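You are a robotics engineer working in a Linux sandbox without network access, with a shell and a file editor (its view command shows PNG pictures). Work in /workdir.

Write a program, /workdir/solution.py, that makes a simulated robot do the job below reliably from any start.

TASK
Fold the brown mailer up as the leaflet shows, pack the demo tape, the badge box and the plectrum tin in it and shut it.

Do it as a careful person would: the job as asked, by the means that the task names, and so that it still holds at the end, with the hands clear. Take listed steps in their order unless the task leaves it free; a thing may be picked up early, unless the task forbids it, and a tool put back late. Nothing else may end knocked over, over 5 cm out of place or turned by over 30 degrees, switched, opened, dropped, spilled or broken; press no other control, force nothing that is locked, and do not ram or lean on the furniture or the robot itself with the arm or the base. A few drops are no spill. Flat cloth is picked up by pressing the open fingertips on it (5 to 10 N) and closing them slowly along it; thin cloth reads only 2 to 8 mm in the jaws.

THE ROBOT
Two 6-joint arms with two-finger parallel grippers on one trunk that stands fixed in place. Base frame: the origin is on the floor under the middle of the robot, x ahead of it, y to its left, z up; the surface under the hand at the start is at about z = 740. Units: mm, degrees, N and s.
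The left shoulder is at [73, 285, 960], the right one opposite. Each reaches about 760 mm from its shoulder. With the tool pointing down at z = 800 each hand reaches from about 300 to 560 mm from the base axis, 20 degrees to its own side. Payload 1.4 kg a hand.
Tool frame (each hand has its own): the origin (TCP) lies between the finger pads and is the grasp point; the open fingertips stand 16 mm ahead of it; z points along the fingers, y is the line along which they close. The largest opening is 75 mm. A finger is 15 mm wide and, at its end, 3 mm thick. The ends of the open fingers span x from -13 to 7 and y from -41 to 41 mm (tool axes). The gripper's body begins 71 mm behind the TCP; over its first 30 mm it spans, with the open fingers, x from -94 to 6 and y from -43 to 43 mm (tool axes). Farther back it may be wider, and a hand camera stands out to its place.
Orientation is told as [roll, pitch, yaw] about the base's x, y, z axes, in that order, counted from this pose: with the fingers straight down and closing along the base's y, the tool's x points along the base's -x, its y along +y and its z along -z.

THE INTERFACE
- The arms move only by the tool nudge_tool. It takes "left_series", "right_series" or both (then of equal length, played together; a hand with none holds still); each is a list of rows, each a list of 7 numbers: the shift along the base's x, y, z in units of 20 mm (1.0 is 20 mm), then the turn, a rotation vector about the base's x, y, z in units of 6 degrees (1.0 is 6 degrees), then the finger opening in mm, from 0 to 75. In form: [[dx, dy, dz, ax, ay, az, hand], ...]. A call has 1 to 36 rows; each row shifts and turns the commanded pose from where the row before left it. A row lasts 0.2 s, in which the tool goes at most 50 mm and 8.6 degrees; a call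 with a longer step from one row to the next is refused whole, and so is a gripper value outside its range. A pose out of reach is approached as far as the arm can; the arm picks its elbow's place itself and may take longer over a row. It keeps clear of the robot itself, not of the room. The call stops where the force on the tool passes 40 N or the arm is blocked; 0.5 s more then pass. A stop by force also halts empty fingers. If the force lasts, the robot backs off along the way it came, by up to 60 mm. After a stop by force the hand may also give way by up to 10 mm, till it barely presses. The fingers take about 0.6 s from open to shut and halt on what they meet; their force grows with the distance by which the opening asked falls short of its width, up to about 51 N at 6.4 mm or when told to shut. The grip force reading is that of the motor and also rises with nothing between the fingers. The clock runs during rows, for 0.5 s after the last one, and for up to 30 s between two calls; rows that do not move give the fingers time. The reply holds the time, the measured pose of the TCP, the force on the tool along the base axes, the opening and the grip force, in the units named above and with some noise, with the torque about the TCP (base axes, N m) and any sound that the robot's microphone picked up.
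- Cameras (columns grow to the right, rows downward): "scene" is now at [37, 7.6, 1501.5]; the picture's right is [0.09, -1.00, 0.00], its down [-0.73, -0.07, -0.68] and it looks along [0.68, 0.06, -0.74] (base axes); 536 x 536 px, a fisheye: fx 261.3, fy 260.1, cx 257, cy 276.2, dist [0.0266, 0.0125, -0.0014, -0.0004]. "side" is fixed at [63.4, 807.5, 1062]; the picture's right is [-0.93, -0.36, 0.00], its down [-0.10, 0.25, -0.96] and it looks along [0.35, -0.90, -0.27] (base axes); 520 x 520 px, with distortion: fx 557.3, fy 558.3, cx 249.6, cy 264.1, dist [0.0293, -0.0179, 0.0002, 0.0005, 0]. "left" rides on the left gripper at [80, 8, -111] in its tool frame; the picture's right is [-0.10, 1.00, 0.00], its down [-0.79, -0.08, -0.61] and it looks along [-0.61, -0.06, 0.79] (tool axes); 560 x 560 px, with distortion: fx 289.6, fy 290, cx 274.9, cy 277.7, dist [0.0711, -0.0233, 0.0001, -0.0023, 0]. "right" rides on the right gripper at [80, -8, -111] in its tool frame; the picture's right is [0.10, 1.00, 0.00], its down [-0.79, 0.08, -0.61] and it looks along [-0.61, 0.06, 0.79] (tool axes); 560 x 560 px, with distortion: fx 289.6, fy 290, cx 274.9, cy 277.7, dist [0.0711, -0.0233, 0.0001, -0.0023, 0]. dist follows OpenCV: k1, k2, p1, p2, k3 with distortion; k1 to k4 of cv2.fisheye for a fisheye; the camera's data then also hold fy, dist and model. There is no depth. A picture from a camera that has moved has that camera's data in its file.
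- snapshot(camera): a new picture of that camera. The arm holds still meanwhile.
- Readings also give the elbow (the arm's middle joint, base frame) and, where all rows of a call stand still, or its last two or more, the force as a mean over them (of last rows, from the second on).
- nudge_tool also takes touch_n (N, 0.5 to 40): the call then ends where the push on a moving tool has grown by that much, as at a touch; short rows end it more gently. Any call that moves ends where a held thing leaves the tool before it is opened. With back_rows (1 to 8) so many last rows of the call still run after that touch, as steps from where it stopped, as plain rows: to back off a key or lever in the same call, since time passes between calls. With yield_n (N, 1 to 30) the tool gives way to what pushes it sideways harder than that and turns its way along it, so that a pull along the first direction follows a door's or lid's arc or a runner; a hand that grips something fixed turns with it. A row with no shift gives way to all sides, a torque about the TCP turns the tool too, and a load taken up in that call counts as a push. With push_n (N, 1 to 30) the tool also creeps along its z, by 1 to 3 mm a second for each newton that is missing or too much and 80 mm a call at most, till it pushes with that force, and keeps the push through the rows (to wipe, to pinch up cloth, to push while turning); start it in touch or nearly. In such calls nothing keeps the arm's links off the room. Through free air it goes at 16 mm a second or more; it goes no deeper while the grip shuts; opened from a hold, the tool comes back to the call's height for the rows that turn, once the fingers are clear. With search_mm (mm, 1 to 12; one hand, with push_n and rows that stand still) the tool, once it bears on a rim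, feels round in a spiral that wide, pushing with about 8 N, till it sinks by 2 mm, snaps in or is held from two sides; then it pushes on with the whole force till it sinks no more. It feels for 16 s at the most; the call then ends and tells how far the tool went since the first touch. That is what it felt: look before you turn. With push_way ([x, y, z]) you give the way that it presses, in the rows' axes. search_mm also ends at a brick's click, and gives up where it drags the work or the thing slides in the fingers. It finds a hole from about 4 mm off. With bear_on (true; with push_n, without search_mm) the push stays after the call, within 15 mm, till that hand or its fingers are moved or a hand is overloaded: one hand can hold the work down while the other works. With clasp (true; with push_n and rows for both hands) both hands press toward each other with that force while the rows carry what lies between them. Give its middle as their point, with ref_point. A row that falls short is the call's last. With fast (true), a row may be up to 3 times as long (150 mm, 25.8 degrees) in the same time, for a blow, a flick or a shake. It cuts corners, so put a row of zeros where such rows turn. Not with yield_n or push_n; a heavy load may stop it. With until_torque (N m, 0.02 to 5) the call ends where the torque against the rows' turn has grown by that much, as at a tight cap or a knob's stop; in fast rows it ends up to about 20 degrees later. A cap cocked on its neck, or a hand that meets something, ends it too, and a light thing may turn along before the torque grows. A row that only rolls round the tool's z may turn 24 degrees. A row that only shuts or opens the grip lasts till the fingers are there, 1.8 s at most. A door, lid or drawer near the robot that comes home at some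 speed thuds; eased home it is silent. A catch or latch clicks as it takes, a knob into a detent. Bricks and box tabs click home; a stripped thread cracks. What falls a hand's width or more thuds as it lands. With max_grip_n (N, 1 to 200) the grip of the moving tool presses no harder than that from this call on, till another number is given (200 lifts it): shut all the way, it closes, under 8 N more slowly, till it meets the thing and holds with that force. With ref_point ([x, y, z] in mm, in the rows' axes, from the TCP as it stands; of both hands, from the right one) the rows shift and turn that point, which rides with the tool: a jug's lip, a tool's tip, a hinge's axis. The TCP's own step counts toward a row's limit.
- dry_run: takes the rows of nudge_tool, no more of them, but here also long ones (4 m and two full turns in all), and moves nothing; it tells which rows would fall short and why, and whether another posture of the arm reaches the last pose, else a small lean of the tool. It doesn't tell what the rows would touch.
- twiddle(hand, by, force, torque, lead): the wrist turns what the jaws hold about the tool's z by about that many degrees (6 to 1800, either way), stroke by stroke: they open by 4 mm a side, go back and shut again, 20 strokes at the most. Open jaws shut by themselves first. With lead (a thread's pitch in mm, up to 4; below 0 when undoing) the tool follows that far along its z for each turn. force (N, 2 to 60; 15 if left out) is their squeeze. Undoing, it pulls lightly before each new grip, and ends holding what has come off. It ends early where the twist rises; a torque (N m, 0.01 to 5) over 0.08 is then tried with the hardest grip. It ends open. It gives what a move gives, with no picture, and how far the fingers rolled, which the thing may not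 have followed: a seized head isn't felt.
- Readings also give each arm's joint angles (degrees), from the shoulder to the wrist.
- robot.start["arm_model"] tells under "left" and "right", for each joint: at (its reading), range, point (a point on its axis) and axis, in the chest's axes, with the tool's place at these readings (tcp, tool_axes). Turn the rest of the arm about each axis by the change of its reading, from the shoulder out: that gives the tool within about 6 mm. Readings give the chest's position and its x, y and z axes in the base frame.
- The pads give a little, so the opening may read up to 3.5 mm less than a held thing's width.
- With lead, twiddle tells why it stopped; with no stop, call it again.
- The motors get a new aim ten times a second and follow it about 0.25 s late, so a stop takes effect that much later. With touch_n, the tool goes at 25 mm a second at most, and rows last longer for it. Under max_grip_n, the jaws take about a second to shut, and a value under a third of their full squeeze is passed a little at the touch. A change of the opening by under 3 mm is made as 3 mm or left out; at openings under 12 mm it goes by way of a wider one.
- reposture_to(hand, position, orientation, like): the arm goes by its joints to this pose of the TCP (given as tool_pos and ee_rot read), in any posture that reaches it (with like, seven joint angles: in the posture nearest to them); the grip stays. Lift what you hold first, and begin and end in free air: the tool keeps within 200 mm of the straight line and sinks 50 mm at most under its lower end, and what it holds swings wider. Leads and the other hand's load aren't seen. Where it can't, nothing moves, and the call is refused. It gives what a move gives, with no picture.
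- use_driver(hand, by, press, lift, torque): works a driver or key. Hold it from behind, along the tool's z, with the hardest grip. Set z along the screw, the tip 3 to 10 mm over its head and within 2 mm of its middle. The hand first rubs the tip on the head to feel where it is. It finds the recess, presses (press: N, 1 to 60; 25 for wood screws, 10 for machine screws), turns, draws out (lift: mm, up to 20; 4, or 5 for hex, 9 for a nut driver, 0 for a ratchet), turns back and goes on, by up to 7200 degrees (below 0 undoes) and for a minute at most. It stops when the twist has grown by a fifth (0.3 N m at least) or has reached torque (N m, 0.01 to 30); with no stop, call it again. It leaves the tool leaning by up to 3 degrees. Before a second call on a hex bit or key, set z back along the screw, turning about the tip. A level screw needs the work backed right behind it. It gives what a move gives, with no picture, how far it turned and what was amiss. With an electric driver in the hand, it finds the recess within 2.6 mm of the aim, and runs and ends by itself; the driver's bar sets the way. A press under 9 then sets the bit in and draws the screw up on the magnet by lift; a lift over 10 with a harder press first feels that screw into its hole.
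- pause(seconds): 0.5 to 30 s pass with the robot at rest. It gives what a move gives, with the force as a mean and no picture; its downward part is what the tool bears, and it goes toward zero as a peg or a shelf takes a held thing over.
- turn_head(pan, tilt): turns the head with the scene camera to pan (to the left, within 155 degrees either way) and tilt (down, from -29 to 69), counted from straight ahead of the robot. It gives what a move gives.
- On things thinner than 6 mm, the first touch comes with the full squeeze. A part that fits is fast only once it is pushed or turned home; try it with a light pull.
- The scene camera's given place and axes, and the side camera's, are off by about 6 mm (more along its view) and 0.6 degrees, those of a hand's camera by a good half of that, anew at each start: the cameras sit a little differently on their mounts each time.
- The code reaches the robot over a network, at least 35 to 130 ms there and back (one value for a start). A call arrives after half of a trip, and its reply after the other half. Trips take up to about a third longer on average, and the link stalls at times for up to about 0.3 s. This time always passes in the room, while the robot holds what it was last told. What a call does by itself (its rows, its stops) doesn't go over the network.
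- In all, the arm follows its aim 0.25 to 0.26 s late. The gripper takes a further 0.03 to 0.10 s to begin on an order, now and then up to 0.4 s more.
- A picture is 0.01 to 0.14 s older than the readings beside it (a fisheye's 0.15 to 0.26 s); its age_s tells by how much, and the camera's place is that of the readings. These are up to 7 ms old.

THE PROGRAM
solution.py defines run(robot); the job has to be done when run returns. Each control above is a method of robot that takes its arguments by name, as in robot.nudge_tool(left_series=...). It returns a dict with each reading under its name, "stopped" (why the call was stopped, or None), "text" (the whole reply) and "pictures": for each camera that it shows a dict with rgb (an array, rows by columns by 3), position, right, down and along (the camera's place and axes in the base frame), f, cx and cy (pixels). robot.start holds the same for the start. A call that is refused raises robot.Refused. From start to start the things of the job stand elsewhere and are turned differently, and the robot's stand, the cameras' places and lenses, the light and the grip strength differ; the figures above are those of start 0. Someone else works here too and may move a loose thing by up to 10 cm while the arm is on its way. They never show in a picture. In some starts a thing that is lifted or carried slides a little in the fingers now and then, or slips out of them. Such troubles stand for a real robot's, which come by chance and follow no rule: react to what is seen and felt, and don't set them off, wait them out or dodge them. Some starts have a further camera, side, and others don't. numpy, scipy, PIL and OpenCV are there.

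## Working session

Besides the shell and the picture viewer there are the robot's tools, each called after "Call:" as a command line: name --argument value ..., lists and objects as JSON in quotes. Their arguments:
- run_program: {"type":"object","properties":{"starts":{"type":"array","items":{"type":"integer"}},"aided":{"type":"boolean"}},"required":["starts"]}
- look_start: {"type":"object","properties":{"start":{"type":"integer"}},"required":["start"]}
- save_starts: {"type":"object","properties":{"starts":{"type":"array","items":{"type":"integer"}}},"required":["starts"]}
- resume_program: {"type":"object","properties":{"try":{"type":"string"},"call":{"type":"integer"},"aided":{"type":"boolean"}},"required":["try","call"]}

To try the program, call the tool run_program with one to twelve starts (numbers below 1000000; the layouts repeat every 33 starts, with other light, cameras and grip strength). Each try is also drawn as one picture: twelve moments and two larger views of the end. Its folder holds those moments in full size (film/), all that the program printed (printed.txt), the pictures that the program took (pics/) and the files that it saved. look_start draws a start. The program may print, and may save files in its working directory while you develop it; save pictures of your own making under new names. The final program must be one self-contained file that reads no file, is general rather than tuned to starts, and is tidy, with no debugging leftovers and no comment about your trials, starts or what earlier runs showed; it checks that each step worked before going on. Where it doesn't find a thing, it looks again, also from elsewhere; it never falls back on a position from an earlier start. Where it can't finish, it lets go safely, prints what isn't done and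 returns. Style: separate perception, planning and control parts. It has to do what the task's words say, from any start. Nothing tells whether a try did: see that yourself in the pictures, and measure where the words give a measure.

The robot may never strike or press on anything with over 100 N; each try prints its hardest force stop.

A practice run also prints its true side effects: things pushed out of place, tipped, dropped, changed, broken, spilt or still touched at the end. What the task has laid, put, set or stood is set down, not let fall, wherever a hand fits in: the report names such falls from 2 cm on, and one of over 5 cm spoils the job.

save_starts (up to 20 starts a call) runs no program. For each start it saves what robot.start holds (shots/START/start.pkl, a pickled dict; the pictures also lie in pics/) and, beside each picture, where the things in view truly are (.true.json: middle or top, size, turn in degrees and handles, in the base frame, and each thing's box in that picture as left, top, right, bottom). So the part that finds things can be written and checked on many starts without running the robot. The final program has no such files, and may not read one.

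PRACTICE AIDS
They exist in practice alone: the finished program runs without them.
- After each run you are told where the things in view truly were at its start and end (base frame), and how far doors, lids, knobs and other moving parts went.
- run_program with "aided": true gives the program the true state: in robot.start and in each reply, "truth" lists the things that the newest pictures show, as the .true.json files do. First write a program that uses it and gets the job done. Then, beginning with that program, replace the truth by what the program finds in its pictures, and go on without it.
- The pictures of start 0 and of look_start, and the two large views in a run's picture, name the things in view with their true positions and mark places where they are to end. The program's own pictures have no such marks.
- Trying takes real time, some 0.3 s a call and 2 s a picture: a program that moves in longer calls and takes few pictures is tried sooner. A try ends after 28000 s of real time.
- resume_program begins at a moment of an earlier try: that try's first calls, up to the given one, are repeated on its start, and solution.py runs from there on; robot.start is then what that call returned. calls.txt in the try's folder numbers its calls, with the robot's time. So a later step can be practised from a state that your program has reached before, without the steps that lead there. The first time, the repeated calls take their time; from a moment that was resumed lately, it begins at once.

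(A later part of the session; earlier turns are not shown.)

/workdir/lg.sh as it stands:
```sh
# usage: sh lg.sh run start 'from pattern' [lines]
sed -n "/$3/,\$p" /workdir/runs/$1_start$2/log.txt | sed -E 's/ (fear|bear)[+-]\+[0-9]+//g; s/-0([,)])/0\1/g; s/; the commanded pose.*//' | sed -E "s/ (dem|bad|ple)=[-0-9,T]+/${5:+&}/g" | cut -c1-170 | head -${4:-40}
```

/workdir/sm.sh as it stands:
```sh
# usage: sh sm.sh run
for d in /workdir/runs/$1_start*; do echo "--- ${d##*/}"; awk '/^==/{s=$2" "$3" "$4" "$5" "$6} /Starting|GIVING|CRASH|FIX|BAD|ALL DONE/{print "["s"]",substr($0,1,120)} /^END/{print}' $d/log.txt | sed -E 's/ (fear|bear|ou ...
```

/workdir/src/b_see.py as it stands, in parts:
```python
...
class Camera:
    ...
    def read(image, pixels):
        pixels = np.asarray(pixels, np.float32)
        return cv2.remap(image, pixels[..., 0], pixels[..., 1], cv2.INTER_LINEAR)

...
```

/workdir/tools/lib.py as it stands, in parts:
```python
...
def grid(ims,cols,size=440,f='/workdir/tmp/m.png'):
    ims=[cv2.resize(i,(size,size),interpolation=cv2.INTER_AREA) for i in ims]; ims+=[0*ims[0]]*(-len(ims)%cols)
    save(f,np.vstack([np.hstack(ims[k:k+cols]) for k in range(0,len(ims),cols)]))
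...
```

Call:
run_program --starts '[2,3,4,7,14,31,59,33]' --aided true

```text
start 2: the program ran to its end; ended at 1068 s after 545 calls; force stops 0; side effects: none; picture: runs/101_start2/film.png
truly, at the start (base frame, mm): brown mailer middle [305.0, -168.0, 741.0], turned -119.0 degrees; demo tape middle [292.0, 231.0, 775.0], turned -52.0 degrees; brown mailer inside top [308.0, -170.0, 743.0], turned -119.0 degrees; badge box middle [287.0, -526.0, 749.0], turned 32.0 degrees; plectrum tin middle [479.0, -536.0, 748.0], turned 40.0 degrees; brown mailer left front ear middle [279.0, -25.0, 741.0], turned to -0.0 degrees (shut 90.0, open 0.0); brown mailer left outer wall middle [367.0, -57.0, 741.0], turned to -0.0 degrees (shut 90.0, open 0.0); brown mailer left wall top middle [386.0, -22.0, 741.0], turned to 0.0 degrees (shut 90.0, open 0.0); brown mailer left inner wall middle [405.0, 12.0, 741.0], turned to 0.0 degrees (shut 90.0, open 0.0); brown mailer front wall middle [224.0, -123.0, 741.0], turned to -0.0 degrees (shut 90.0, open 0.0); brown mailer right back ear middle [330.0, -311.0, 741.0], turned to 0.0 degrees (shut 90.0, open 0.0); brown mailer right wall top middle [223.0, -314.0, 741.0], turned to 0.0 degrees (shut 90.0, open 0.0); brown mailer right outer wall middle [242.0, -280.0, 741.0], turned to -0.0 degrees (shut 90.0, open 0.0); brown mailer right inner wall middle [204.0, -349.0, 741.0], turned to 0.0 degrees (shut 90.0, open 0.0); brown mailer left back ear middle [439.0, -114.0, 741.0], turned to 0.0 degrees (shut 90.0, open 0.0); brown mailer right lid wing middle [413.0, -351.0, 741.0], turned to 0.0 degrees (shut 90.0, open 0.0)
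truly, at the end (base frame, mm): brown mailer middle [429.0, -2.0, 741.0], turned -90.0 degrees; demo tape middle [458.0, 2.0, 778.0], turned -89.0 degrees; brown mailer inside top [433.0, -2.0, 743.0], turned -90.0 degrees; badge box middle [414.0, -29.0, 752.0], turned 0.0 degrees; plectrum tin middle [417.0, 29.0, 751.0], turned 0.0 degrees; brown mailer left wall top middle [428.0, 86.0, 815.0], turned to 89.3 degrees (shut 90.0, open 0.0); brown mailer right wall top middle [429.0, -90.0, 815.0], turned to 88.0 degrees (shut 90.0, open 0.0)
truly, parts that move: brown mailer left front ear turns from 90 (shut) to 0 (open) degrees: -0 at the start, -54.7 to 151.5 on the way, 89.5 at the end; brown mailer left outer wall turns from 90 (shut) to 0 (open) degrees: -0 at the start, -0.1 to 90.3 on the way, 89.6 at the end; brown mailer left wall top turns from 90 (shut) to 0 (open) degrees: 0 at the start, -0.4 to 99.4 on the way, 89.3 at the end; brown mailer left inner wall turns from 90 (shut) to 0 (open) degrees: 0 at the start, -0.2 to 107.9 on the way, 90.2 at the end; brown mailer front wall turns from 90 (shut) to 0 (open) degrees: -0 at the start, -0 to 154.3 on the way, 89.5 at the end; brown mailer right back ear turns from 90 (shut) to 0 (open) degrees: 0 at the start, -24 to 152.1 on the way, 89.5 at the end; brown mailer right wall top turns from 90 (shut) to 0 (open) degrees: 0 at the start, -0.6 to 99.4 on the way, 88 at the end; brown mailer right outer wall turns from 90 (shut) to 0 (open) degrees: -0 at the start, -0.9 to 90.3 on the way, 89.6 at the end

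start 3: the program ran to its end; ended at 946 s after 480 calls; force stops 0; side effects: none; picture: runs/101_start3/film.png
truly, at the start (base frame, mm): brown mailer middle [338.0, -43.0, 741.0], turned -92.0 degrees; demo tape middle [496.0, 245.0, 775.0], turned -115.0 degrees; brown mailer inside top [342.0, -43.0, 743.0], turned -92.0 degrees; badge box middle [417.0, -446.0, 749.0], turned 152.0 degrees; plectrum tin middle [428.0, -288.0, 748.0], turned 144.0 degrees; brown mailer right inner wall middle [330.0, -249.0, 741.0], turned to 0.0 degrees (shut 90.0, open 0.0); brown mailer left front ear middle [251.0, 73.0, 741.0], turned to -0.0 degrees (shut 90.0, open 0.0); brown mailer right wall top middle [331.0, -210.0, 741.0], turned to 0.0 degrees (shut 90.0, open 0.0); brown mailer right outer wall middle [333.0, -170.0, 741.0], turned to -0.0 degrees (shut 90.0, open 0.0); brown mailer left outer wall middle [343.0, 85.0, 741.0], turned to -0.0 degrees (shut 90.0, open 0.0); brown mailer front wall middle [245.0, -39.0, 741.0], turned to -0.0 degrees (shut 90.0, open 0.0); brown mailer left wall top middle [345.0, 125.0, 741.0], turned to 0.0 degrees (shut 90.0, open 0.0); brown mailer right front ear middle [242.0, -152.0, 741.0], turned to -0.0 degrees (shut 90.0, open 0.0); brown mailer right back ear middle [425.0, -159.0, 741.0], turned to 0.0 degrees (shut 90.0, open 0.0); brown mailer left inner wall middle [346.0, 164.0, 741.0], turned to 0.0 degrees (shut 90.0, open 0.0); brown mailer left back ear middle [434.0, 66.0, 741.0], turned to 0.0 degrees (shut 90.0, open 0.0)
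truly, at the end (base frame, mm): brown mailer middle [427.0, -5.0, 741.0], turned -91.0 degrees; demo tape middle [456.0, -6.0, 778.0], turned -90.0 degrees; brown mailer inside top [431.0, -5.0, 743.0], turned -91.0 degrees; badge box middle [411.0, -36.0, 752.0], turned 179.0 degrees; plectrum tin middle [413.0, 23.0, 751.0], turned 179.0 degrees; brown mailer left wall top middle [428.0, 83.0, 815.0], turned to 87.3 degrees (shut 90.0, open 0.0); brown mailer right wall top middle [426.0, -92.0, 815.0], turned to 88.7 degrees (shut 90.0, open 0.0)
truly, parts that move: brown mailer right inner wall turns from 90 (shut) to 0 (open) degrees: 0 at the start, -0.4 to 105.4 on the way, 90.7 at the end; brown mailer left front ear turns from 90 (shut) to 0 (open) degrees: -0 at the start, -69.5 to 152.6 on the way, 89.5 at the end; brown mailer right wall top turns from 90 (shut) to 0 (open) degrees: 0 at the start, -0.5 to 99 on the way, 88.7 at the end; brown mailer right outer wall turns from 90 (shut) to 0 (open) degrees: -0 at the start, -1.8 to 90.3 on the way, 89.6 at the end; brown mailer left outer wall turns from 90 (shut) to 0 (open) degrees: -0 at the start, -2.3 to 90.3 on the way, 89.6 at the end; brown mailer front wall turns from 90 (shut) to 0 (open) degrees: -0 at the start, -0 to 158.7 on the way, 89.3 at the end; brown mailer left wall top turns from 90 (shut) to 0 (open) degrees: 0 at the start, -0.4 to 99.3 on the way, 87.3 at the end; brown mailer right front ear turns from 90 (shut) to 0 (open) degrees: -0 at the start, -69.5 to 152.1 on the way, 89.5 at the end

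start 4: the program ran to its end; ended at 920 s after 467 calls; force stops 0; side effects: none; picture: runs/101_start4/film.png
truly, at the start (base frame, mm): brown mailer middle [448.0, -73.0, 741.0], turned 111.0 degrees; demo tape middle [440.0, 376.0, 775.0], turned -56.0 degrees; brown mailer inside top [444.0, -74.0, 743.0], turned 111.0 degrees; badge box middle [223.0, -347.0, 749.0], turned 157.0 degrees; plectrum tin middle [409.0, -310.0, 748.0], turned -97.0 degrees; brown mailer left lid wing middle [314.0, -238.0, 741.0], turned to 0.0 degrees (shut 90.0, open 0.0); brown mailer left back ear middle [402.0, -211.0, 741.0], turned to 0.0 degrees (shut 90.0, open 0.0); brown mailer lid middle [275.0, -138.0, 741.0], turned to -0.0 degrees (shut 90.0, open 0.0); brown mailer tuck flap middle [193.0, -169.0, 741.0], turned to -0.0 degrees (shut 90.0, open 0.0); brown mailer right back ear middle [322.0, 0.0, 741.0], turned to 0.0 degrees (shut 90.0, open 0.0); brown mailer right lid wing middle [238.0, -38.0, 741.0], turned to 0.0 degrees (shut 90.0, open 0.0); brown mailer back wall middle [361.0, -106.0, 741.0], turned to -0.0 degrees (shut 90.0, open 0.0); brown mailer right inner wall middle [375.0, 120.0, 741.0], turned to 0.0 degrees (shut 90.0, open 0.0); brown mailer right wall top middle [389.0, 84.0, 741.0], turned to 0.0 degrees (shut 90.0, open 0.0); brown mailer right outer wall middle [403.0, 46.0, 741.0], turned to -0.0 degrees (shut 90.0, open 0.0); brown mailer left outer wall middle [493.0, -192.0, 741.0], turned to -0.0 degrees (shut 90.0, open 0.0)
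truly, at the end (base frame, mm): brown mailer middle [420.0, 0.0, 741.0], turned -90.0 degrees; demo tape middle [449.0, 2.0, 778.0], turned -90.0 degrees; brown mailer inside top [424.0, 0.0, 743.0], turned -90.0 degrees; badge box middle [404.0, -31.0, 752.0], turned 180.0 degrees; plectrum tin middle [407.0, 29.0, 751.0], turned 1.0 degrees; brown mailer left wall top middle [420.0, 88.0, 814.0], turned to 91.4 degrees (shut 90.0, open 0.0); brown mailer right wall top middle [420.0, -88.0, 815.0], turned to 88.0 degrees (shut 90.0, open 0.0)
truly, parts that move: brown mailer left lid wing turns from 90 (shut) to 0 (open) degrees: 0 at the start, -1.8 to 156.8 on the way, 90.7 at the end; brown mailer left back ear turns from 90 (shut) to 0 (open) degrees: 0 at the start, -9.3 to 151.8 on the way, 89.5 at the end; brown mailer lid turns from 90 (shut) to 0 (open) degrees: -0 at the start, -89.1 to 89.3 on the way, 89.1 at the end; brown mailer tuck flap turns from 90 (shut) to 0 (open) degrees: -0 at the start, -1.2 to 114.4 on the way, 90.6 at the end; brown mailer right back ear turns from 90 (shut) to 0 (open) degrees: 0 at the start, -25.1 to 151.3 on the way, 89.5 at the end; brown mailer right lid wing turns from 90 (shut) to 0 (open) degrees: 0 at the start, -2.2 to 168.7 on the way, 97.3 at the end; brown mailer back wall turns from 90 (shut) to 0 (open) degrees: -0 at the start, -0 to 147.2 on the way, 91 at the end; brown mailer right inner wall turns from 90 (shut) to 0 (open) degrees: 0 at the start, -0.1 to 109.8 on the way, 91.4 at the end

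start 7: the program ran to its end; ended at 895 s after 468 calls; force stops 1, the hardest at 40 N; side effects: none; picture: runs/101_start7/film.png
truly, at the start (base frame, mm): brown mailer middle [419.0, 142.0, 741.0], turned -132.0 degrees; demo tape middle [341.0, 376.0, 775.0], turned -97.0 degrees; brown mailer inside top [422.0, 139.0, 743.0], turned -132.0 degrees; badge box middle [549.0, -192.0, 749.0], turned 79.0 degrees; plectrum tin middle [415.0, -286.0, 748.0], turned 51.0 degrees; brown mailer front wall middle [350.0, 204.0, 741.0], turned to 0.0 degrees (shut 90.0, open 0.0); brown mailer right inner wall middle [281.0, -12.0, 741.0], turned to 0.0 degrees (shut 90.0, open 0.0); brown mailer right wall top middle [307.0, 17.0, 741.0], turned to 0.0 degrees (shut 90.0, open 0.0); brown mailer right front ear middle [275.0, 119.0, 741.0], turned to -0.0 degrees (shut 90.0, open 0.0); brown mailer right back ear middle [412.0, -3.0, 741.0], turned to 0.0 degrees (shut 90.0, open 0.0); brown mailer left front ear middle [426.0, 287.0, 741.0], turned to -0.0 degrees (shut 90.0, open 0.0); brown mailer right outer wall middle [334.0, 47.0, 741.0], turned to -0.0 degrees (shut 90.0, open 0.0); brown mailer right lid wing middle [484.0, -60.0, 741.0], turned to 0.0 degrees (shut 90.0, open 0.0); brown mailer left outer wall middle [504.0, 237.0, 741.0], turned to -0.0 degrees (shut 90.0, open 0.0); brown mailer back wall middle [488.0, 80.0, 741.0], turned to -0.0 degrees (shut 90.0, open 0.0); brown mailer left wall top middle [531.0, 266.0, 741.0], turned to 0.0 degrees (shut 90.0, open 0.0)
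truly, at the end (base frame, mm): brown mailer middle [424.0, -2.0, 741.0], turned -90.0 degrees; demo tape middle [452.0, -2.0, 778.0], turned -90.0 degrees; brown mailer inside top [428.0, -2.0, 743.0], turned -90.0 degrees; badge box middle [410.0, -34.0, 752.0], turned 1.0 degrees; plectrum tin middle [409.0, 26.0, 751.0], turned 0.0 degrees; brown mailer right wall top middle [423.0, -90.0, 815.0], turned to 87.9 degrees (shut 90.0, open 0.0); brown mailer left wall top middle [424.0, 85.0, 814.0], turned to 90.9 degrees (shut 90.0, open 0.0)
truly, parts that move: brown mailer front wall turns from 90 (shut) to 0 (open) degrees: 0 at the start, 0 to 159.2 on the way, 89.3 at the end; brown mailer right inner wall turns from 90 (shut) to 0 (open) degrees: 0 at the start, 0 to 108.7 on the way, 91.5 at the end; brown mailer right wall top turns from 90 (shut) to 0 (open) degrees: 0 at the start, -0.5 to 99.1 on the way, 87.9 at the end; brown mailer right front ear turns from 90 (shut) to 0 (open) degrees: -0 at the start, -71.3 to 152 on the way, 89.5 at the end; brown mailer right back ear turns from 90 (shut) to 0 (open) degrees: 0 at the start, -28.4 to 152.1 on the way, 89.5 at the end; brown mailer left front ear turns from 90 (shut) to 0 (open) degrees: -0 at the start, -71.3 to 152.2 on the way, 89.5 at the end; brown mailer right outer wall turns from 90 (shut) to 0 (open) degrees: -0 at the start, -0 to 90.3 on the way, 89.6 at the end; brown mailer right lid wing turns from 90 (shut) to 0 (open) degrees: 0 at the start, -1.5 to 172 on the way, 99.3 at the end

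start 14: the program ran to its end; ended at 874 s after 445 calls; force stops 0; side effects: none; picture: runs/101_start14/film.png
truly, at the start (base frame, mm): brown mailer middle [441.0, -41.0, 741.0], turned 156.0 degrees; demo tape middle [320.0, 246.0, 775.0], turned -92.0 degrees; brown mailer inside top [439.0, -45.0, 743.0], turned 156.0 degrees; badge box middle [595.0, -288.0, 749.0], turned 109.0 degrees; plectrum tin middle [410.0, -418.0, 748.0], turned -73.0 degrees; brown mailer right inner wall middle [252.0, 42.0, 741.0], turned to 0.0 degrees (shut 90.0, open 0.0); brown mailer right wall top middle [288.0, 26.0, 741.0], turned to 0.0 degrees (shut 90.0, open 0.0); brown mailer right outer wall middle [324.0, 10.0, 741.0], turned to -0.0 degrees (shut 90.0, open 0.0); brown mailer lid middle [366.0, -210.0, 741.0], turned to -0.0 degrees (shut 90.0, open 0.0); brown mailer right front ear middle [375.0, 88.0, 741.0], turned to -0.0 degrees (shut 90.0, open 0.0); brown mailer tuck flap middle [331.0, -290.0, 741.0], turned to -0.0 degrees (shut 90.0, open 0.0); brown mailer right lid wing middle [269.0, -166.0, 741.0], turned to 0.0 degrees (shut 90.0, open 0.0); brown mailer right back ear middle [301.0, -80.0, 741.0], turned to 0.0 degrees (shut 90.0, open 0.0); brown mailer back wall middle [403.0, -126.0, 741.0], turned to -0.0 degrees (shut 90.0, open 0.0); brown mailer left lid wing middle [464.0, -252.0, 741.0], turned to 0.0 degrees (shut 90.0, open 0.0); brown mailer front wall middle [478.0, 44.0, 741.0], turned to 0.0 degrees (shut 90.0, open 0.0)
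truly, at the end (base frame, mm): brown mailer middle [420.0, -8.0, 741.0], turned -89.0 degrees; demo tape middle [449.0, -10.0, 778.0], turned -89.0 degrees; brown mailer inside top [424.0, -8.0, 743.0], turned -89.0 degrees; badge box middle [406.0, -39.0, 752.0], turned 1.0 degrees; plectrum tin middle [407.0, 22.0, 751.0], turned 1.0 degrees; brown mailer right wall top middle [422.0, -96.0, 815.0], turned to 87.5 degrees (shut 90.0, open 0.0); brown mailer left wall top middle [419.0, 80.0, 815.0], turned to 89.3 degrees (shut 90.0, open 0.0)
truly, parts that move: brown mailer right inner wall turns from 90 (shut) to 0 (open) degrees: 0 at the start, 0 to 108.5 on the way, 91.9 at the end; brown mailer right wall top turns from 90 (shut) to 0 (open) degrees: 0 at the start, -0.5 to 99.6 on the way, 87.5 at the end; brown mailer right outer wall turns from 90 (shut) to 0 (open) degrees: -0 at the start, -0.4 to 90.3 on the way, 89.6 at the end; brown mailer lid turns from 90 (shut) to 0 (open) degrees: -0 at the start, -92.2 to 89.6 on the way, 89.3 at the end; brown mailer right front ear turns from 90 (shut) to 0 (open) degrees: -0 at the start, -72 to 152.5 on the way, 89.5 at the end; brown mailer tuck flap turns from 90 (shut) to 0 (open) degrees: -0 at the start, -1.2 to 114.3 on the way, 90.3 at the end; brown mailer right lid wing turns from 90 (shut) to 0 (open) degrees: 0 at the start, -1.6 to 168.3 on the way, 97.1 at the end; brown mailer right back ear turns from 90 (shut) to 0 (open) degrees: 0 at the start, -25.8 to 152 on the way, 89.5 at the end

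start 31: the program ran to its end; ended at 895 s after 464 calls; force stops 1, the hardest at 40 N; side effects: none; picture: runs/101_start31/film.png
truly, at the start (base frame, mm): brown mailer middle [425.0, -23.0, 741.0], turned -86.0 degrees; demo tape middle [535.0, 317.0, 775.0], turned -55.0 degrees; brown mailer inside top [429.0, -23.0, 743.0], turned -86.0 degrees; badge box middle [358.0, -341.0, 749.0], turned 90.0 degrees; plectrum tin middle [563.0, -209.0, 748.0], turned 96.0 degrees; brown mailer left front ear middle [326.0, 82.0, 741.0], turned to -0.0 degrees (shut 90.0, open 0.0); brown mailer left outer wall middle [416.0, 104.0, 741.0], turned to -0.0 degrees (shut 90.0, open 0.0); brown mailer left wall top middle [413.0, 144.0, 741.0], turned to 0.0 degrees (shut 90.0, open 0.0); brown mailer front wall middle [333.0, -30.0, 741.0], turned to -0.0 degrees (shut 90.0, open 0.0); brown mailer left inner wall middle [410.0, 183.0, 741.0], turned to 0.0 degrees (shut 90.0, open 0.0); brown mailer right front ear middle [342.0, -142.0, 741.0], turned to -0.0 degrees (shut 90.0, open 0.0); brown mailer right inner wall middle [441.0, -229.0, 741.0], turned to 0.0 degrees (shut 90.0, open 0.0); brown mailer right wall top middle [438.0, -190.0, 741.0], turned to 0.0 degrees (shut 90.0, open 0.0); brown mailer right outer wall middle [435.0, -150.0, 741.0], turned to -0.0 degrees (shut 90.0, open 0.0); brown mailer left back ear middle [508.0, 96.0, 741.0], turned to 0.0 degrees (shut 90.0, open 0.0); brown mailer back wall middle [518.0, -16.0, 741.0], turned to -0.0 degrees (shut 90.0, open 0.0)
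truly, at the end (base frame, mm): brown mailer middle [425.0, 1.0, 741.0], turned -90.0 degrees; demo tape middle [452.0, 0.0, 778.0], turned -89.0 degrees; brown mailer inside top [429.0, 1.0, 743.0], turned -90.0 degrees; badge box middle [411.0, -31.0, 752.0], turned -179.0 degrees; plectrum tin middle [410.0, 29.0, 751.0], turned 1.0 degrees; brown mailer left wall top middle [424.0, 89.0, 815.0], turned to 89.3 degrees (shut 90.0, open 0.0); brown mailer right wall top middle [425.0, -87.0, 815.0], turned to 89.1 degrees (shut 90.0, open 0.0)
truly, parts that move: brown mailer left front ear turns from 90 (shut) to 0 (open) degrees: -0 at the start, -69.7 to 151.6 on the way, 89.5 at the end; brown mailer left outer wall turns from 90 (shut) to 0 (open) degrees: -0 at the start, -3.2 to 90.3 on the way, 89.6 at the end; brown mailer left wall top turns from 90 (shut) to 0 (open) degrees: 0 at the start, -0.5 to 98.4 on the way, 89.3 at the end; brown mailer front wall turns from 90 (shut) to 0 (open) degrees: -0 at the start, -0 to 158.8 on the way, 89.3 at the end; brown mailer left inner wall turns from 90 (shut) to 0 (open) degrees: 0 at the start, 0 to 109.8 on the way, 90.2 at the end; brown mailer right front ear turns from 90 (shut) to 0 (open) degrees: -0 at the start, -69.7 to 152.4 on the way, 89.5 at the end; brown mailer right inner wall turns from 90 (shut) to 0 (open) degrees: 0 at the start, 0 to 109.9 on the way, 90.3 at the end; brown mailer right wall top turns from 90 (shut) to 0 (open) degrees: 0 at the start, -0.4 to 99.3 on the way, 89.1 at the end

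start 59: the program ran to its end; ended at 890 s after 458 calls; force stops 0; side effects: none; picture: runs/101_start59/film.png
truly, at the start (base frame, mm): brown mailer middle [325.0, -2.0, 741.0], turned -42.0 degrees; demo tape middle [333.0, 431.0, 775.0], turned -89.0 degrees; brown mailer inside top [328.0, 1.0, 743.0], turned -42.0 degrees; badge box middle [252.0, -240.0, 749.0], turned 19.0 degrees; plectrum tin middle [536.0, -248.0, 748.0], turned -59.0 degrees; brown mailer left back ear middle [301.0, 141.0, 741.0], turned to 0.0 degrees (shut 90.0, open 0.0); brown mailer back wall middle [387.0, 68.0, 741.0], turned to -0.0 degrees (shut 90.0, open 0.0); brown mailer left outer wall middle [230.0, 83.0, 741.0], turned to -0.0 degrees (shut 90.0, open 0.0); brown mailer right front ear middle [349.0, -145.0, 741.0], turned to -0.0 degrees (shut 90.0, open 0.0); brown mailer left lid wing middle [367.0, 206.0, 741.0], turned to 0.0 degrees (shut 90.0, open 0.0); brown mailer left wall top middle [200.0, 109.0, 741.0], turned to 0.0 degrees (shut 90.0, open 0.0); brown mailer front wall middle [264.0, -71.0, 741.0], turned to 0.0 degrees (shut 90.0, open 0.0); brown mailer lid middle [447.0, 136.0, 741.0], turned to -0.0 degrees (shut 90.0, open 0.0); brown mailer left inner wall middle [170.0, 135.0, 741.0], turned to 0.0 degrees (shut 90.0, open 0.0); brown mailer right outer wall middle [420.0, -86.0, 741.0], turned to -0.0 degrees (shut 90.0, open 0.0); brown mailer left front ear middle [180.0, 4.0, 741.0], turned to -0.0 degrees (shut 90.0, open 0.0)
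truly, at the end (base frame, mm): brown mailer middle [420.0, 1.0, 741.0], turned -90.0 degrees; demo tape middle [449.0, 1.0, 778.0], turned -90.0 degrees; brown mailer inside top [424.0, 1.0, 743.0], turned -90.0 degrees; badge box middle [403.0, -28.0, 752.0], turned 0.0 degrees; plectrum tin middle [405.0, 32.0, 751.0], turned 0.0 degrees; brown mailer right wall top middle [419.0, -86.0, 815.0], turned to 89.2 degrees (shut 90.0, open 0.0); brown mailer left wall top middle [420.0, 89.0, 815.0], turned to 88.6 degrees (shut 90.0, open 0.0)
truly, parts that move: brown mailer left back ear turns from 90 (shut) to 0 (open) degrees: 0 at the start, -26.8 to 151.3 on the way, 89.7 at the end; brown mailer back wall turns from 90 (shut) to 0 (open) degrees: -0 at the start, -0 to 147.7 on the way, 90.9 at the end; brown mailer left outer wall turns from 90 (shut) to 0 (open) degrees: -0 at the start, -2 to 90.3 on the way, 89.6 at the end; brown mailer right front ear turns from 90 (shut) to 0 (open) degrees: -0 at the start, -73.2 to 152.7 on the way, 89.5 at the end; brown mailer left lid wing turns from 90 (shut) to 0 (open) degrees: 0 at the start, -1.3 to 160.4 on the way, 93 at the end; brown mailer left wall top turns from 90 (shut) to 0 (open) degrees: 0 at the start, -0.4 to 99.4 on the way, 88.6 at the end; brown mailer front wall turns from 90 (shut) to 0 (open) degrees: 0 at the start, 0 to 159.9 on the way, 89.4 at the end; brown mailer lid turns from 90 (shut) to 0 (open) degrees: -0 at the start, -91.6 to 89.4 on the way, 89.2 at the end

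start 33: the program ran to its end; ended at 1103 s after 590 calls; force stops 1, the hardest at 40 N; side effects: none; picture: runs/101_start33/film.png
truly, at the start (base frame, mm): brown mailer middle [351.0, -104.0, 741.0], turned -109.0 degrees; demo tape middle [315.0, 322.0, 775.0], turned -53.0 degrees; brown mailer inside top [354.0, -105.0, 743.0], turned -109.0 degrees; badge box middle [414.0, -403.0, 749.0], turned -108.0 degrees; plectrum tin middle [431.0, -503.0, 748.0], turned -37.0 degrees; brown mailer left front ear middle [300.0, 32.0, 741.0], turned to -0.0 degrees (shut 90.0, open 0.0); brown mailer front wall middle [263.0, -74.0, 741.0], turned to 0.0 degrees (shut 90.0, open 0.0); brown mailer left outer wall middle [392.0, 17.0, 741.0], turned to -0.0 degrees (shut 90.0, open 0.0); brown mailer left wall top middle [405.0, 54.0, 741.0], turned to 0.0 degrees (shut 90.0, open 0.0); brown mailer left inner wall middle [417.0, 92.0, 741.0], turned to 0.0 degrees (shut 90.0, open 0.0); brown mailer right wall top middle [296.0, -262.0, 741.0], turned to 0.0 degrees (shut 90.0, open 0.0); brown mailer right inner wall middle [284.0, -299.0, 741.0], turned to 0.0 degrees (shut 90.0, open 0.0); brown mailer right outer wall middle [309.0, -224.0, 741.0], turned to -0.0 degrees (shut 90.0, open 0.0); brown mailer right front ear middle [227.0, -181.0, 741.0], turned to -0.0 degrees (shut 90.0, open 0.0); brown mailer left back ear middle [474.0, -27.0, 741.0], turned to 0.0 degrees (shut 90.0, open 0.0); brown mailer right back ear middle [401.0, -240.0, 741.0], turned to 0.0 degrees (shut 90.0, open 0.0)
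truly, at the end (base frame, mm): brown mailer middle [423.0, 4.0, 741.0], turned -90.0 degrees; demo tape middle [452.0, 6.0, 778.0], turned -89.0 degrees; brown mailer inside top [427.0, 4.0, 743.0], turned -90.0 degrees; badge box middle [409.0, -25.0, 752.0], turned 0.0 degrees; plectrum tin middle [409.0, 36.0, 751.0], turned 1.0 degrees; brown mailer left wall top middle [423.0, 92.0, 815.0], turned to 88.4 degrees (shut 90.0, open 0.0); brown mailer right wall top middle [424.0, -83.0, 815.0], turned to 88.7 degrees (shut 90.0, open 0.0)
truly, parts that move: brown mailer left front ear turns from 90 (shut) to 0 (open) degrees: -0 at the start, -70.2 to 152.7 on the way, 89.5 at the end; brown mailer front wall turns from 90 (shut) to 0 (open) degrees: 0 at the start, 0 to 158.9 on the way, 89.3 at the end; brown mailer left outer wall turns from 90 (shut) to 0 (open) degrees: -0 at the start, -0.3 to 90.3 on the way, 89.6 at the end; brown mailer left wall top turns from 90 (shut) to 0 (open) degrees: 0 at the start, -0.5 to 99.1 on the way, 88.4 at the end; brown mailer left inner wall turns from 90 (shut) to 0 (open) degrees: 0 at the start, -0.2 to 106.7 on the way, 91.1 at the end; brown mailer right wall top turns from 90 (shut) to 0 (open) degrees: 0 at the start, -0.5 to 99.2 on the way, 88.7 at the end; brown mailer right inner wall turns from 90 (shut) to 0 (open) degrees: 0 at the start, 0 to 109.6 on the way, 90.7 at the end; brown mailer right outer wall turns from 90 (shut) to 0 (open) degrees: -0 at the start, -1.7 to 90.3 on the way, 89.6 at the end
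```

```bash
cd /workdir; sh sm.sh 101 | cut -c1-200 | head -60
```

```text
--- 101_start14
[418 shut the lid sim] ALL DONE
END front=90 back=91 lid=89 flap=90 top+=88 inner+=92 wing+=97 top-=89 inner-=90 wing-=99 @=420,-8,-89 dem=449,-10,778,-89 bad=406,-39,752,1 ple=407,22,751,1 sim 874 real 1347
--- 101_start2
[391 pack the demo tape] Starting over: stopped in row 23 (left hand): the held thing left the tool
[518 shut the lid sim] ALL DONE
END front=90 back=91 lid=89 flap=90 top+=88 inner+=91 wing+=97 top-=89 inner-=90 wing-=94 @=429,-2,-90 dem=458,2,778,-89 bad=414,-29,752,0 ple=417,29,751,0 sim 1068 real 1593
--- 101_start3
[453 shut the lid sim] ALL DONE
END front=89 back=91 lid=89 flap=91 top+=89 inner+=91 wing+=99 top-=87 inner-=92 wing-=92 @=427,-5,-91 dem=456,-6,778,-90 bad=411,-36,752,179 ple=413,23,751,179 sim 946 real 1503
--- 101_start31
[108 fold the front wall] Starting over: stopped in row 5 (right hand): the force on the tool passed its limit at 40 N (the readings are from afte
[437 shut the lid sim] ALL DONE
END front=89 back=90 lid=89 flap=91 top+=89 inner+=90 wing+=96 top-=89 inner-=90 wing-=92 @=425,1,-90 dem=452,0,778,-89 bad=411,-31,752,-179 ple=410,29,751,1 sim 895 real 1406
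--- 101_start33
[95 fold the front wall] Starting over: stopped in row 5 (left hand): the force on the tool passed its limit at 40 N (the readings are from after
[285 pack the badge box] Starting over: stopped in row 22 (right hand): the held thing left the tool
[285 pack the badge box] Starting over: stopped in row 21 (right hand): the held thing left the tool
[379 pack the plectrum tin] Starting over: stopped in row 22 (right hand): the held thing left the tool
[379 pack the plectrum tin] Starting over: stopped in row 6 (right hand): the held thing left the tool
[563 shut the lid sim] ALL DONE
END front=89 back=91 lid=89 flap=91 top+=89 inner+=91 wing+=99 top-=88 inner-=91 wing-=90 @=423,4,-90 dem=452,6,778,-89 bad=409,-25,752,0 ple=409,36,751,1 sim 1103 real 1702
--- 101_start4
[440 shut the lid sim] ALL DONE
END front=89 back=91 lid=89 flap=91 top+=88 inner+=91 wing+=97 top-=91 inner-=88 wing-=91 @=420,0,-90 dem=449,2,778,-90 bad=404,-31,752,180 ple=407,29,751,1 sim 920 real 1457
--- 101_start59
[431 shut the lid sim] ALL DONE
END front=89 back=91 lid=89 flap=90 top+=89 inner+=90 wing+=99 top-=89 inner-=91 wing-=93 @=420,1,-90 dem=449,1,778,-90 bad=403,-28,752,0 ple=405,32,751,0 sim 890 real 1419
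--- 101_start7
[231 roll the left wall] Starting over: stopped in row 4 (right hand): the force on the tool passed its limit at 40 N (the readings are from afte
[441 shut the lid sim] ALL DONE
END front=89 back=91 lid=89 flap=91 top+=88 inner+=92 wing+=99 top-=91 inner-=89 wing-=99 @=424,-2,-90 dem=452,-2,778,-90 bad=410,-34,752,1 ple=409,26,751,0 sim 895 real 1382
```

```bash
cd /workdir && sh lg.sh 101 2 'pack the demo tape' 75 1 | cut -c1-150 | grep -v "seen_after\|SURVEY\|^[0-9]* width"; echo; sh lg.sh 101 33 'pack the badge box' 140 1 | grep -B2 -A7 "Starting over" | cut -c1-150
```

```text
== 391 pack the demo tape sim 755 real 1138
393 ITEM demo tape left (1,3,-1) 
395 ITEM demo tape left (2,3,-1) 
396 take l(-469,-67,49) F(1,0,1) e(1,-2,2) r(0,0,0) w74.9  
398 grip l(-469,-67,49) F(0,-1,0) e(2,-2,3) r(0,0,0) w16.8 dem=358,466,775,-45 
399 carry l(-468,-67,64) F(0,0,-2) e(2,-2,1) r(-1,0,0) w16.8 dem=358,465,789,-45 
400 carry l(-223,-20,154) F(1,2,0) e(-221,-51,13) r(0,0,0) w0.0 dem=406,221,775,-93,T2  <stopped in row 23 (left hand): the held thing left the tool
Starting over: stopped in row 23 (left hand): the held thing left the tool
401 pose_both dem=404,221,775,-93 
407 look r(35,-33,189) F(2,-2,-1) e(-1,-3,-1) r(0,0,0) w50.4  
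408 INBOX demo tape False (-222,-22,34) -3 0 
409 look r(239,-65,237) F(1,2,0) e(1,-1,0) r(0,0,0) w50.4  
411 ITEM demo tape scene (-1,3,3) 
413 ITEM demo tape left (-2,6,0) 
415 ITEM demo tape left (-2,6,0) 
416 take l(-227,-26,47) F(-1,1,1) e(1,-2,0) r(0,0,0) w74.9  
418 grip l(-228,-25,47) F(0,-1,0) e(0,-2,0) r(0,0,0) w16.8 dem=402,221,775,-93,T1 
419 carry l(-228,-24,61) F(0,0,-2) e(-1,-1,-2) r(0,0,0) w16.8 dem=403,221,788,-93,T1 
420 carry l(-475,-34,61) F(0,-1,-1) e(-3,-3,-3) r(-1,1,0) w16.8 dem=395,468,787,-45,T1 
421 carry l(-471,-34,48) F(0,-1,3) e(1,-2,0) r(0,0,0) w16.8 dem=395,465,775,-45 
422 leave l(-472,-31,128) F(1,0,-2) e(0,0,0) r(0,0,0) w74.5  
424 ITEM demo tape scene (-2,6,0) 
426 ITEM demo tape left (1,3,0) 
428 ITEM demo tape left (2,3,0) 
429 take l(-469,-31,46) F(1,0,0) e(0,-1,-1) r(0,0,0) w74.5  
431 grip l(-468,-31,46) F(1,0,1) e(1,-2,0) r(0,0,0) w16.8 dem=394,464,775,-45 
432 carry l(-468,-31,61) F(0,1,0) e(2,-2,-1) r(0,0,0) w16.8 dem=394,464,790,-45 
434 carry l(-5,30,138) F(-1,-2,-1) e(-1,-1,-3) r(0,0,0) w16.8 dem=455,4,868,-90 
435 carry l(-3,29,47) F(0,0,4) e(0,-2,-2) r(0,0,0) w16.8 dem=455,4,778,-90 
436 leave l(-3,33,165) F(-2,-2,0) e(0,2,6) r(1,0,0) w26.6  
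437 exit l(-226,-22,189) F(0,1,0) e(2,-2,0) r(0,0,0) w26.6  
442 look r(39,-30,191) F(1,-2,0) e(1,0,1) r(0,0,0) w50.4  
443 INBOX demo tape True (-5,29,37) 0 0 
444 look r(239,-66,240) F(1,2,1) e(1,-1,3) r(0,0,0) w50.4  
== 444 fold the left wing sim 868 real 1252
445 approach r(86,-12,55) F(0,0,1) e(2,-1,-1) r(0,0,0) w45.1  
446 take r(87,-12,55) F(0,0,0) e(1,-1,-1) r(0,0,0) w8.8 @=426,0,-90 dem=456,4,778,-90 ple=414,31,752,0 
447 hold r(87,-11,54) F(1,-2,0) e(1,-2,-2) r(0,0,0) w8.8 bad=412,-28,752,0 ple=415,31,751,0 
448 hold r(88,-14,51) F(1,-2,15) e(2,-5,-5) r(-1,-1,0) w8.8  
450 GLANCE 423/449=0.94 0.1s d (1,2,0)  
451 approach l(-100,140,99) F(0,3,1) e(0,-1,-1) r(0,0,0) w0.0  
452 push l(-101,42,129) F(-2,2,-1) e(-1,-3,-5) r(-1,1,1) w0.0 wing-=17 
454 leave l(-180,73,132) F(1,-2,-1) e(0,-2,-2) r(0,0,0) w0.0 back=91 lid=-6 wing-=6 ple=414,31,751,0 
455 leave r(84,-55,101) F(-2,2,-1) e(-3,-1,0) r(0,0,0) w44.8 top+=89 ple=415,31,751,0 
456 pose_both inner-=91 
460 approach r(83,-13,54) F(1,-2,1) e(-1,-2,-2) r(0,0,0) w44.8  
461 take r(87,-12,54) F(0,2,-1) e(-1,-1,-2) r(0,0,0) w8.8 inner+=92 @=426,3,-90 dem=456,6,778,-90 bad=412,-24,752,0 ple=415,34,752,0 
462 hold r(88,-13,54) F(0,-1,0) e(-2,-2,-2) r(0,0,0) w8.8 @=427,3,-90 
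463 hold r(89,-15,52) F(0,-1,11) e(-1,-4,-4) r(-1,0,0) w8.8 ple=415,33,751,0 
465 GLANCE 399/440=0.91 0.1s d (1,2,0) wing--6  
466 approach l(-128,71,124) F(0,2,0) e(1,-1,-4) r(-1,0,0) w61.6  
467 fold l(-78,15,132) F(-3,0,0) e(4,-3,2) r(0,-1,-1) w61.6 lid=-11 wing-=99 @=426,3,-90 dem=456,6,778,-89 bad=412,-25,752,0 ple=414,33,752,1 
468 fold l(-70,39,130) F(-4,-1,0) e(-7,9,-3) r(1,1,2) w41.6 lid=-18 inner+=91 wing-=111 @=427,3,-90 T1 dem=456,5,779,-90,T1 bad=413,-25,753,0,T1 ple=4
469 fold l(-70,57,130) F(-6,-2,2) e(-14,14,-1) r(2,2,2) w21.7 lid=-16 wing-=130 @=428,2,-90 T1 dem=457,5,780,-90,T1 ple=416,32,754,0,T1 
471 fold l(-71,60,131) F(-4,1,1) e(-12,12,1) r(2,1,2) w8.8 lid=-8 flap=-1 wing-=160 @=431,0,-92 T1 dem=460,2,779,-91,T1 bad=415,-27,753,-2,T1 ple=420,
473 leave l(-176,10,132) F(0,-2,1) e(2,0,-2) r(0,0,0) w61.9 back=90 lid=-10 wing-=94 @=431,0,-92 dem=460,2,778,-92 bad=415,-27,752,-2 ple=420,31,751,-
474 leave r(86,-58,100) F(-1,2,0) e(-2,-2,-1) r(0,0,-1) w44.8 top+=88 dem=460,2,778,-91 
== 480 fold the right wing sim 937 real 1383
481 approach l(-90,-14,55) F(-1,-1,0) e(-1,-2,-1) r(0,0,0) w45.1  
482 take l(-91,-13,56) F(1,1,0) e(0,-1,0) r(0,0,0) w8.8 @=431,-2,-92 dem=460,1,778,-91 bad=416,-29,752,-2 ple=420,29,751,-2 
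483 hold l(-91,-13,56) F(-1,0,-3) e(-1,0,0) r(0,0,0) w8.8 @=429,-1,-90 dem=458,3,778,-89 bad=415,-28,752,0 ple=417,30,752,0 
484 hold l(-89,-19,49) F(3,2,9) e(1,-7,-7) r(-2,0,0) w8.8 front=90 top-=90 @=428,-1,-90 dem=457,3,778,-89 bad=413,-28,752,0 ple=416,30,751,0 

302 carry r(469,111,32) F(0,0,-1) e(2,-2,-4) r(-1,0,0) w48.7 bad=532,-469,777,0 
303 carry r(182,-18,111) F(1,-1,0) e(153,-5,12) r(0,0,0) w19.6 bad=401,-224,749,0 heard: thud <stopped in row 22 (right hand): the held thing left the
Starting over: stopped in row 22 (right hand): the held thing left the tool
309 SURVEY 787/840=0.94 0.2s d (2,-1,0) top-+7  
310 look r(40,-29,189) F(2,-1,-1) e(0,-1,-1) r(0,0,0) w0.0  
311 INBOX badge box False (222,-19,8) -90 0 
312 look r(235,-61,236) F(0,1,0) e(-1,0,-1) r(0,0,0) w0.0  
314 ITEM badge box scene (1,-2,-1) 
315 seen_after r(221,-42,86) F(0,-2,0) e(-2,-2,-1) r(0,0,0) w74.8  
316 ITEM badge box right (2,-1,0) 
--
335 carry r(468,114,33) F(1,-1,-1) e(-1,-3,-4) r(0,0,0) w48.7 bad=535,-469,778,1 
336 carry r(200,-18,111) F(0,-2,0) e(170,-4,11) r(0,0,0) w13.7 bad=402,-228,749,0  <stopped in row 21 (right hand): the held thing left the tool
Starting over: stopped in row 21 (right hand): the held thing left the tool
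342 SURVEY 780/843=0.93 0.2s d (2,-1,0) top-+7  
343 look r(40,-29,189) F(1,-2,-1) e(-1,-2,-1) r(0,0,0) w0.0  
344 INBOX badge box False (226,-18,8) -90 0 
345 look r(238,-61,238) F(1,2,0) e(2,-1,1) r(0,0,0) w0.0  
347 ITEM badge box scene (0,-1,0) 
348 seen_after r(229,-39,89) F(1,0,0) e(2,1,2) r(0,0,0) w75.0  
349 ITEM badge box right (1,-1,0) 
--
387 carry r(500,11,33) F(0,-1,-1) e(-1,-1,-3) r(0,0,0) w41.4 ple=430,-502,779,-37 
388 carry r(185,-17,109) F(-1,0,-1) e(216,-4,11) r(0,0,0) w21.3 ple=401,-226,748,0 heard: thud <stopped in row 22 (right hand): the held thing left th
Starting over: stopped in row 22 (right hand): the held thing left the tool
394 SURVEY 767/843=0.91 0.2s d (2,0,0) top-+7  
395 look r(39,-28,188) F(1,-1,-2) e(-1,0,-2) r(0,0,0) w0.0  
396 INBOX plectrum tin False (223,-19,7) -90 0 
397 look r(236,-62,236) F(0,0,0) e(1,-1,-1) r(0,0,0) w0.0  
399 ITEM plectrum tin scene (1,-1,2) 
400 seen_after r(222,-20,90) F(1,-1,1) e(-2,-1,1) r(0,0,0) w75.0  
401 ITEM plectrum tin right (2,-1,0) 
--
428 carry r(481,39,33) F(0,0,-1) e(0,-1,-2) r(0,0,0) w41.2 ple=459,-483,778,1 
429 carry r(357,12,37) F(1,2,-1) e(387,25,-61) r(0,0,0) w31.6 ple=438,-400,748,6  <stopped in row 6 (right hand): the held thing left the tool
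Starting over: stopped in row 6 (right hand): the held thing left the tool
435 SURVEY 788/841=0.94 0.2s d (2,0,0) top-+7  
436 look r(39,-28,188) F(1,-2,-2) e(-1,0,-2) r(0,0,0) w0.0  
437 INBOX plectrum tin False (397,18,7) -84 0 
438 look r(234,-62,236) F(1,2,1) e(-1,-2,-1) r(0,0,0) w0.0  
440 ITEM plectrum tin scene (0,-2,1) 
441 seen_after r(397,15,88) F(0,-1,0) e(-3,-3,0) r(0,0,0) w75.0  
442 ITEM plectrum tin right (2,-1,0) 
```

```bash
cd /workdir && sh lg.sh 101 7 'roll the left wall' 60 | grep -B5 -A8 "Starting over" | cut -c1-170; for s in 31 33; do echo; sh lg.sh 101 $s 'fold the front wall' 60 | grep -B4 -A4 "Starting over" | cut -c1-190; done
```

```text
248 fold l(-84,16,125) F(-1,1,0) e(1,-5,2) r(-1,0,0) w55.8 back=89 fear-=90 bear-=90 outer-=90 top-=7 inner-=6 @=383,-3,-90 T1 
249 fold l(-49,18,94) F(-2,0,2) e(-3,-2,-3) r(-1,1,1) w55.8 back=88 top-=57 inner-=14 @=383,-3,-90 
250 fold l(-57,20,34) F(-1,0,2) e(0,0,0) r(0,0,0) w36.0 top-=99 inner-=48 
251 gather l(-80,21,30) F(-1,-2,5) e(-1,1,6) r(1,0,0) w25.7 inner-=61 
252 squeeze l(-89,21,33) F(-1,-1,-1) e(0,0,-1) r(0,0,1) w8.4 back=87 bear+=91 outer+=0 top-=69 inner-=111 @=383,-4,-90  <stopped in row 4 (right hand): the force on the t
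Starting over: stopped in row 4 (right hand): the force on the tool passed its limit at 40 N (the readings are from after the stop)
253 back_out l(-86,-21,75) F(1,1,0) e(1,1,0) r(0,0,0) w33.5 inner-=110 @=383,-3,-90 
254 back_out r(90,5,103) F(0,0,-1) e(4,1,-1) r(0,-1,0) w27.0 bear+=87 
260 SURVEY 853/911=0.94 0.3s d (1,0,0) back-0 outer-+1 top-+23 inner--20  
261 pinch r(88,29,48) F(0,-1,0) e(1,-2,-2) r(-1,0,0) w40.0  
262 pinch r(88,29,49) F(-1,0,0) e(0,-2,-1) r(0,0,0) w2.2 bear+=88 @=387,-1,-92 
263 approach r(88,27,47) F(0,1,2) e(0,-2,-2) r(0,0,0) w2.2 l(-62,16,128) F(0,0,1) e(-1,0,-1) r(0,0,0) w75.0 back=89 @=387,-2,-92 
264 scoop l(-102,14,62) F(0,0,1) e(-2,-1,-3) r(-1,0,0) w75.0  
265 set_down r(89,25,46) F(0,0,10) e(1,-4,-4) r(-1,0,0) w2.2 inner-=109 

109 approach l(-1,177,1) F(-1,0,9) e(0,-2,0) r(0,0,0) w0.0 r(200,-2,0) F(1,-1,8) e(0,-3,-1) r(0,0,0) w0.0  
110 shove l(-14,160,0) F(3,2,9) e(-2,-6,-2) r(-1,0,0) w0.0 r(216,22,1) F(-2,-4,7) e(0,-1,0) r(0,0,0) w0.0 @=406,-37,-73 
111 shove l(-25,147,0) F(1,2,9) e(-4,-5,-1) r(-1,0,0) w0.0 r(222,46,1) F(1,-5,6) e(-2,5,0) r(1,0,0) w0.0 flap=1 @=376,-56,-58 
112 shove l(-35,142,2) F(0,1,1) e(-7,0,1) r(0,1,0) w0.0 r(224,62,0) F(0,0,0) e(-5,2,-1) r(0,1,0) w0.0 flap=0 @=353,-56,-46  <stopped in row 5 (right hand): the force on t
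Starting over: stopped in row 5 (right hand): the force on the tool passed its limit at 40 N (the readings are from after the stop)
113 back_out l(-44,141,60) F(0,0,0) e(1,1,-1) r(0,0,0) w0.0  
114 back_out r(214,42,53) F(1,2,0) e(-1,-1,-3) r(0,0,0) w0.0 @=352,-56,-46 
120 SURVEY 628/655=0.96 0.3s d (0,0,0)  
121 approach l(-2,261,1) F(0,1,10) e(-1,-1,0) r(0,0,0) w0.0 r(58,-91,0) F(1,0,9) e(-2,-3,-1) r(0,0,0) w0.0  

== 95 fold the front wall sim 146 real 205
96 approach l(-199,0,0) F(0,1,8) e(0,-1,-2) r(0,0,0) w0.0 r(3,261,0) F(1,0,10) e(1,-2,-1) r(0,0,0) w0.0  
97 shove l(-237,21,0) F(3,-2,5) e(-8,-1,-1) r(0,2,0) w0.0 r(3,253,-1) F(0,4,8) e(2,-6,-2) r(-1,0,0) w0.0 @=346,-43,-120 
98 shove l(-256,36,-1) F(0,1,1) e(24,-10,-2) r(-3,0,-3) w0.0 r(-3,255,2) F(2,-1,0) e(0,29,1) r(2,3,-3) w0.0 @=333,-14,-125  <stopped in row 5 (left hand): the force on th
Starting over: stopped in row 5 (left hand): the force on the tool passed its limit at 40 N (the readings are from after the stop)
99 back_out l(-250,22,55) F(-1,1,0) e(0,-1,-3) r(0,0,0) w0.0  
100 back_out r(16,242,53) F(0,1,0) e(3,-1,-6) r(-1,-1,0) w0.0  
106 SURVEY 672/677=0.99 0.4s d (1,0,0)  
107 approach l(-60,-90,0) F(-2,-1,10) e(0,-3,-1) r(0,0,0) w0.0 r(0,262,1) F(1,0,9) e(2,-1,-1) r(0,0,0) w0.0  
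```

```bash
cd /workdir && grep -H "carry .*held thing left" runs/*/log.txt | sed -E 's/runs\///; s/\/log.txt//; s/F\([^)]*\) e\([^)]*\) r\([^)]*\)//; s/\(left hand.*|\(right hand.*//' | cut -c1-130; echo; grep -l "ALL DONE" runs/*/log.txt | wc -l; grep -h "^END" runs/*/log.txt | grep -o "dem=[-0-9,]*T[0-9]*" | sort | uniq -c; grep -c " carry l" runs/*/log.txt | awk -F: '{s+=$2} END{print s/3, "tape carries"}';  grep -c " carry r" runs/*/log.txt | awk -F: '{s+=$2} END{print s/3, "other carries"}'
```

```text
077_start2:130 carry l(-534,-270,77)  w0.0 dem=321,368,775,-48  <stopped in row 10 
077_start3:80 carry r(333,135,35)  w1.9 ple=450,-353,748,159  <stopped in row 7 
086_start13:74 carry r(-106,-353,37)  w24.9 bad=341,-229,749,-46  <stopped in row 6 
094_start13:305 carry r(388,70,34)  w18.3 ple=503,-428,748,172  <stopped in row 5 
097_start27:310 carry r(28,-15,25)  w21.4 bad=400,-23,752,1  <stopped in row 6 
101_start2:400 carry l(-223,-20,154)  w0.0 dem=406,221,775,-93,T2  <stopped in row 23 
101_start33:303 carry r(182,-18,111)  w19.6 bad=401,-224,749,0 heard: thud <stopped in row 22 
101_start33:336 carry r(200,-18,111)  w13.7 bad=402,-228,749,0  <stopped in row 21 
101_start33:388 carry r(185,-17,109)  w21.3 ple=401,-226,748,0 heard: thud <stopped in row 22 
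101_start33:429 carry r(357,12,37)  w31.6 ple=438,-400,748,6  <stopped in row 6 

33
      1 dem=551,330,748,-55,T90
105 tape carries
192 other carries
```

```bash
cd /workdir && grep -l "^END.*dem=[-0-9,]*T90" runs/*/log.txt; f=$(grep -l "^END.*dem=[-0-9,]*T90" runs/*/log.txt); d=$(dirname $f); grep -n "dem=.*T[0-9][0-9]" $f | head -3 | cut -c1-200; ls $d/pics | tail -30 | grep png | tr '\n' ' '; python3 - "$d" <<'EOF'
exec(open('/workdir/tools/lib.py').read())
d=sys.argv[1]
fs=sorted(glob.glob(d+'/pics/*.png'),key=lambda f:int(f.split('/')[-1].split('_')[0]))
L=[f for f in fs if 'left' in f][-7:]+[f for f in fs if 'scene' in f][-1:]
grid([cv2.imread(f)[...,::-1] for f in L],4,400)
EOF
```

```text
runs/073_start31/log.txt
34:89 back_out l(-343,120,134) F(0,1,-0) e(2,-1,-3) r(-0,0,0) w41.5 dem=551,330,748,-55,T90 
46:END @=425,-23,-86 dem=551,330,748,-55,T90 bad=371,-471,749,-180 ple=563,-209,748,96 sim 164 real 233
072_scene.png 074_scene.png 076_scene.png 078_scene.png 080_right.png 091_scene.png 093_left.png 101_scene.png 103_left.png 110_scene.png 112_left.png 114_scene.png 116_left.png 118_scene.png 120_scene.png 
```

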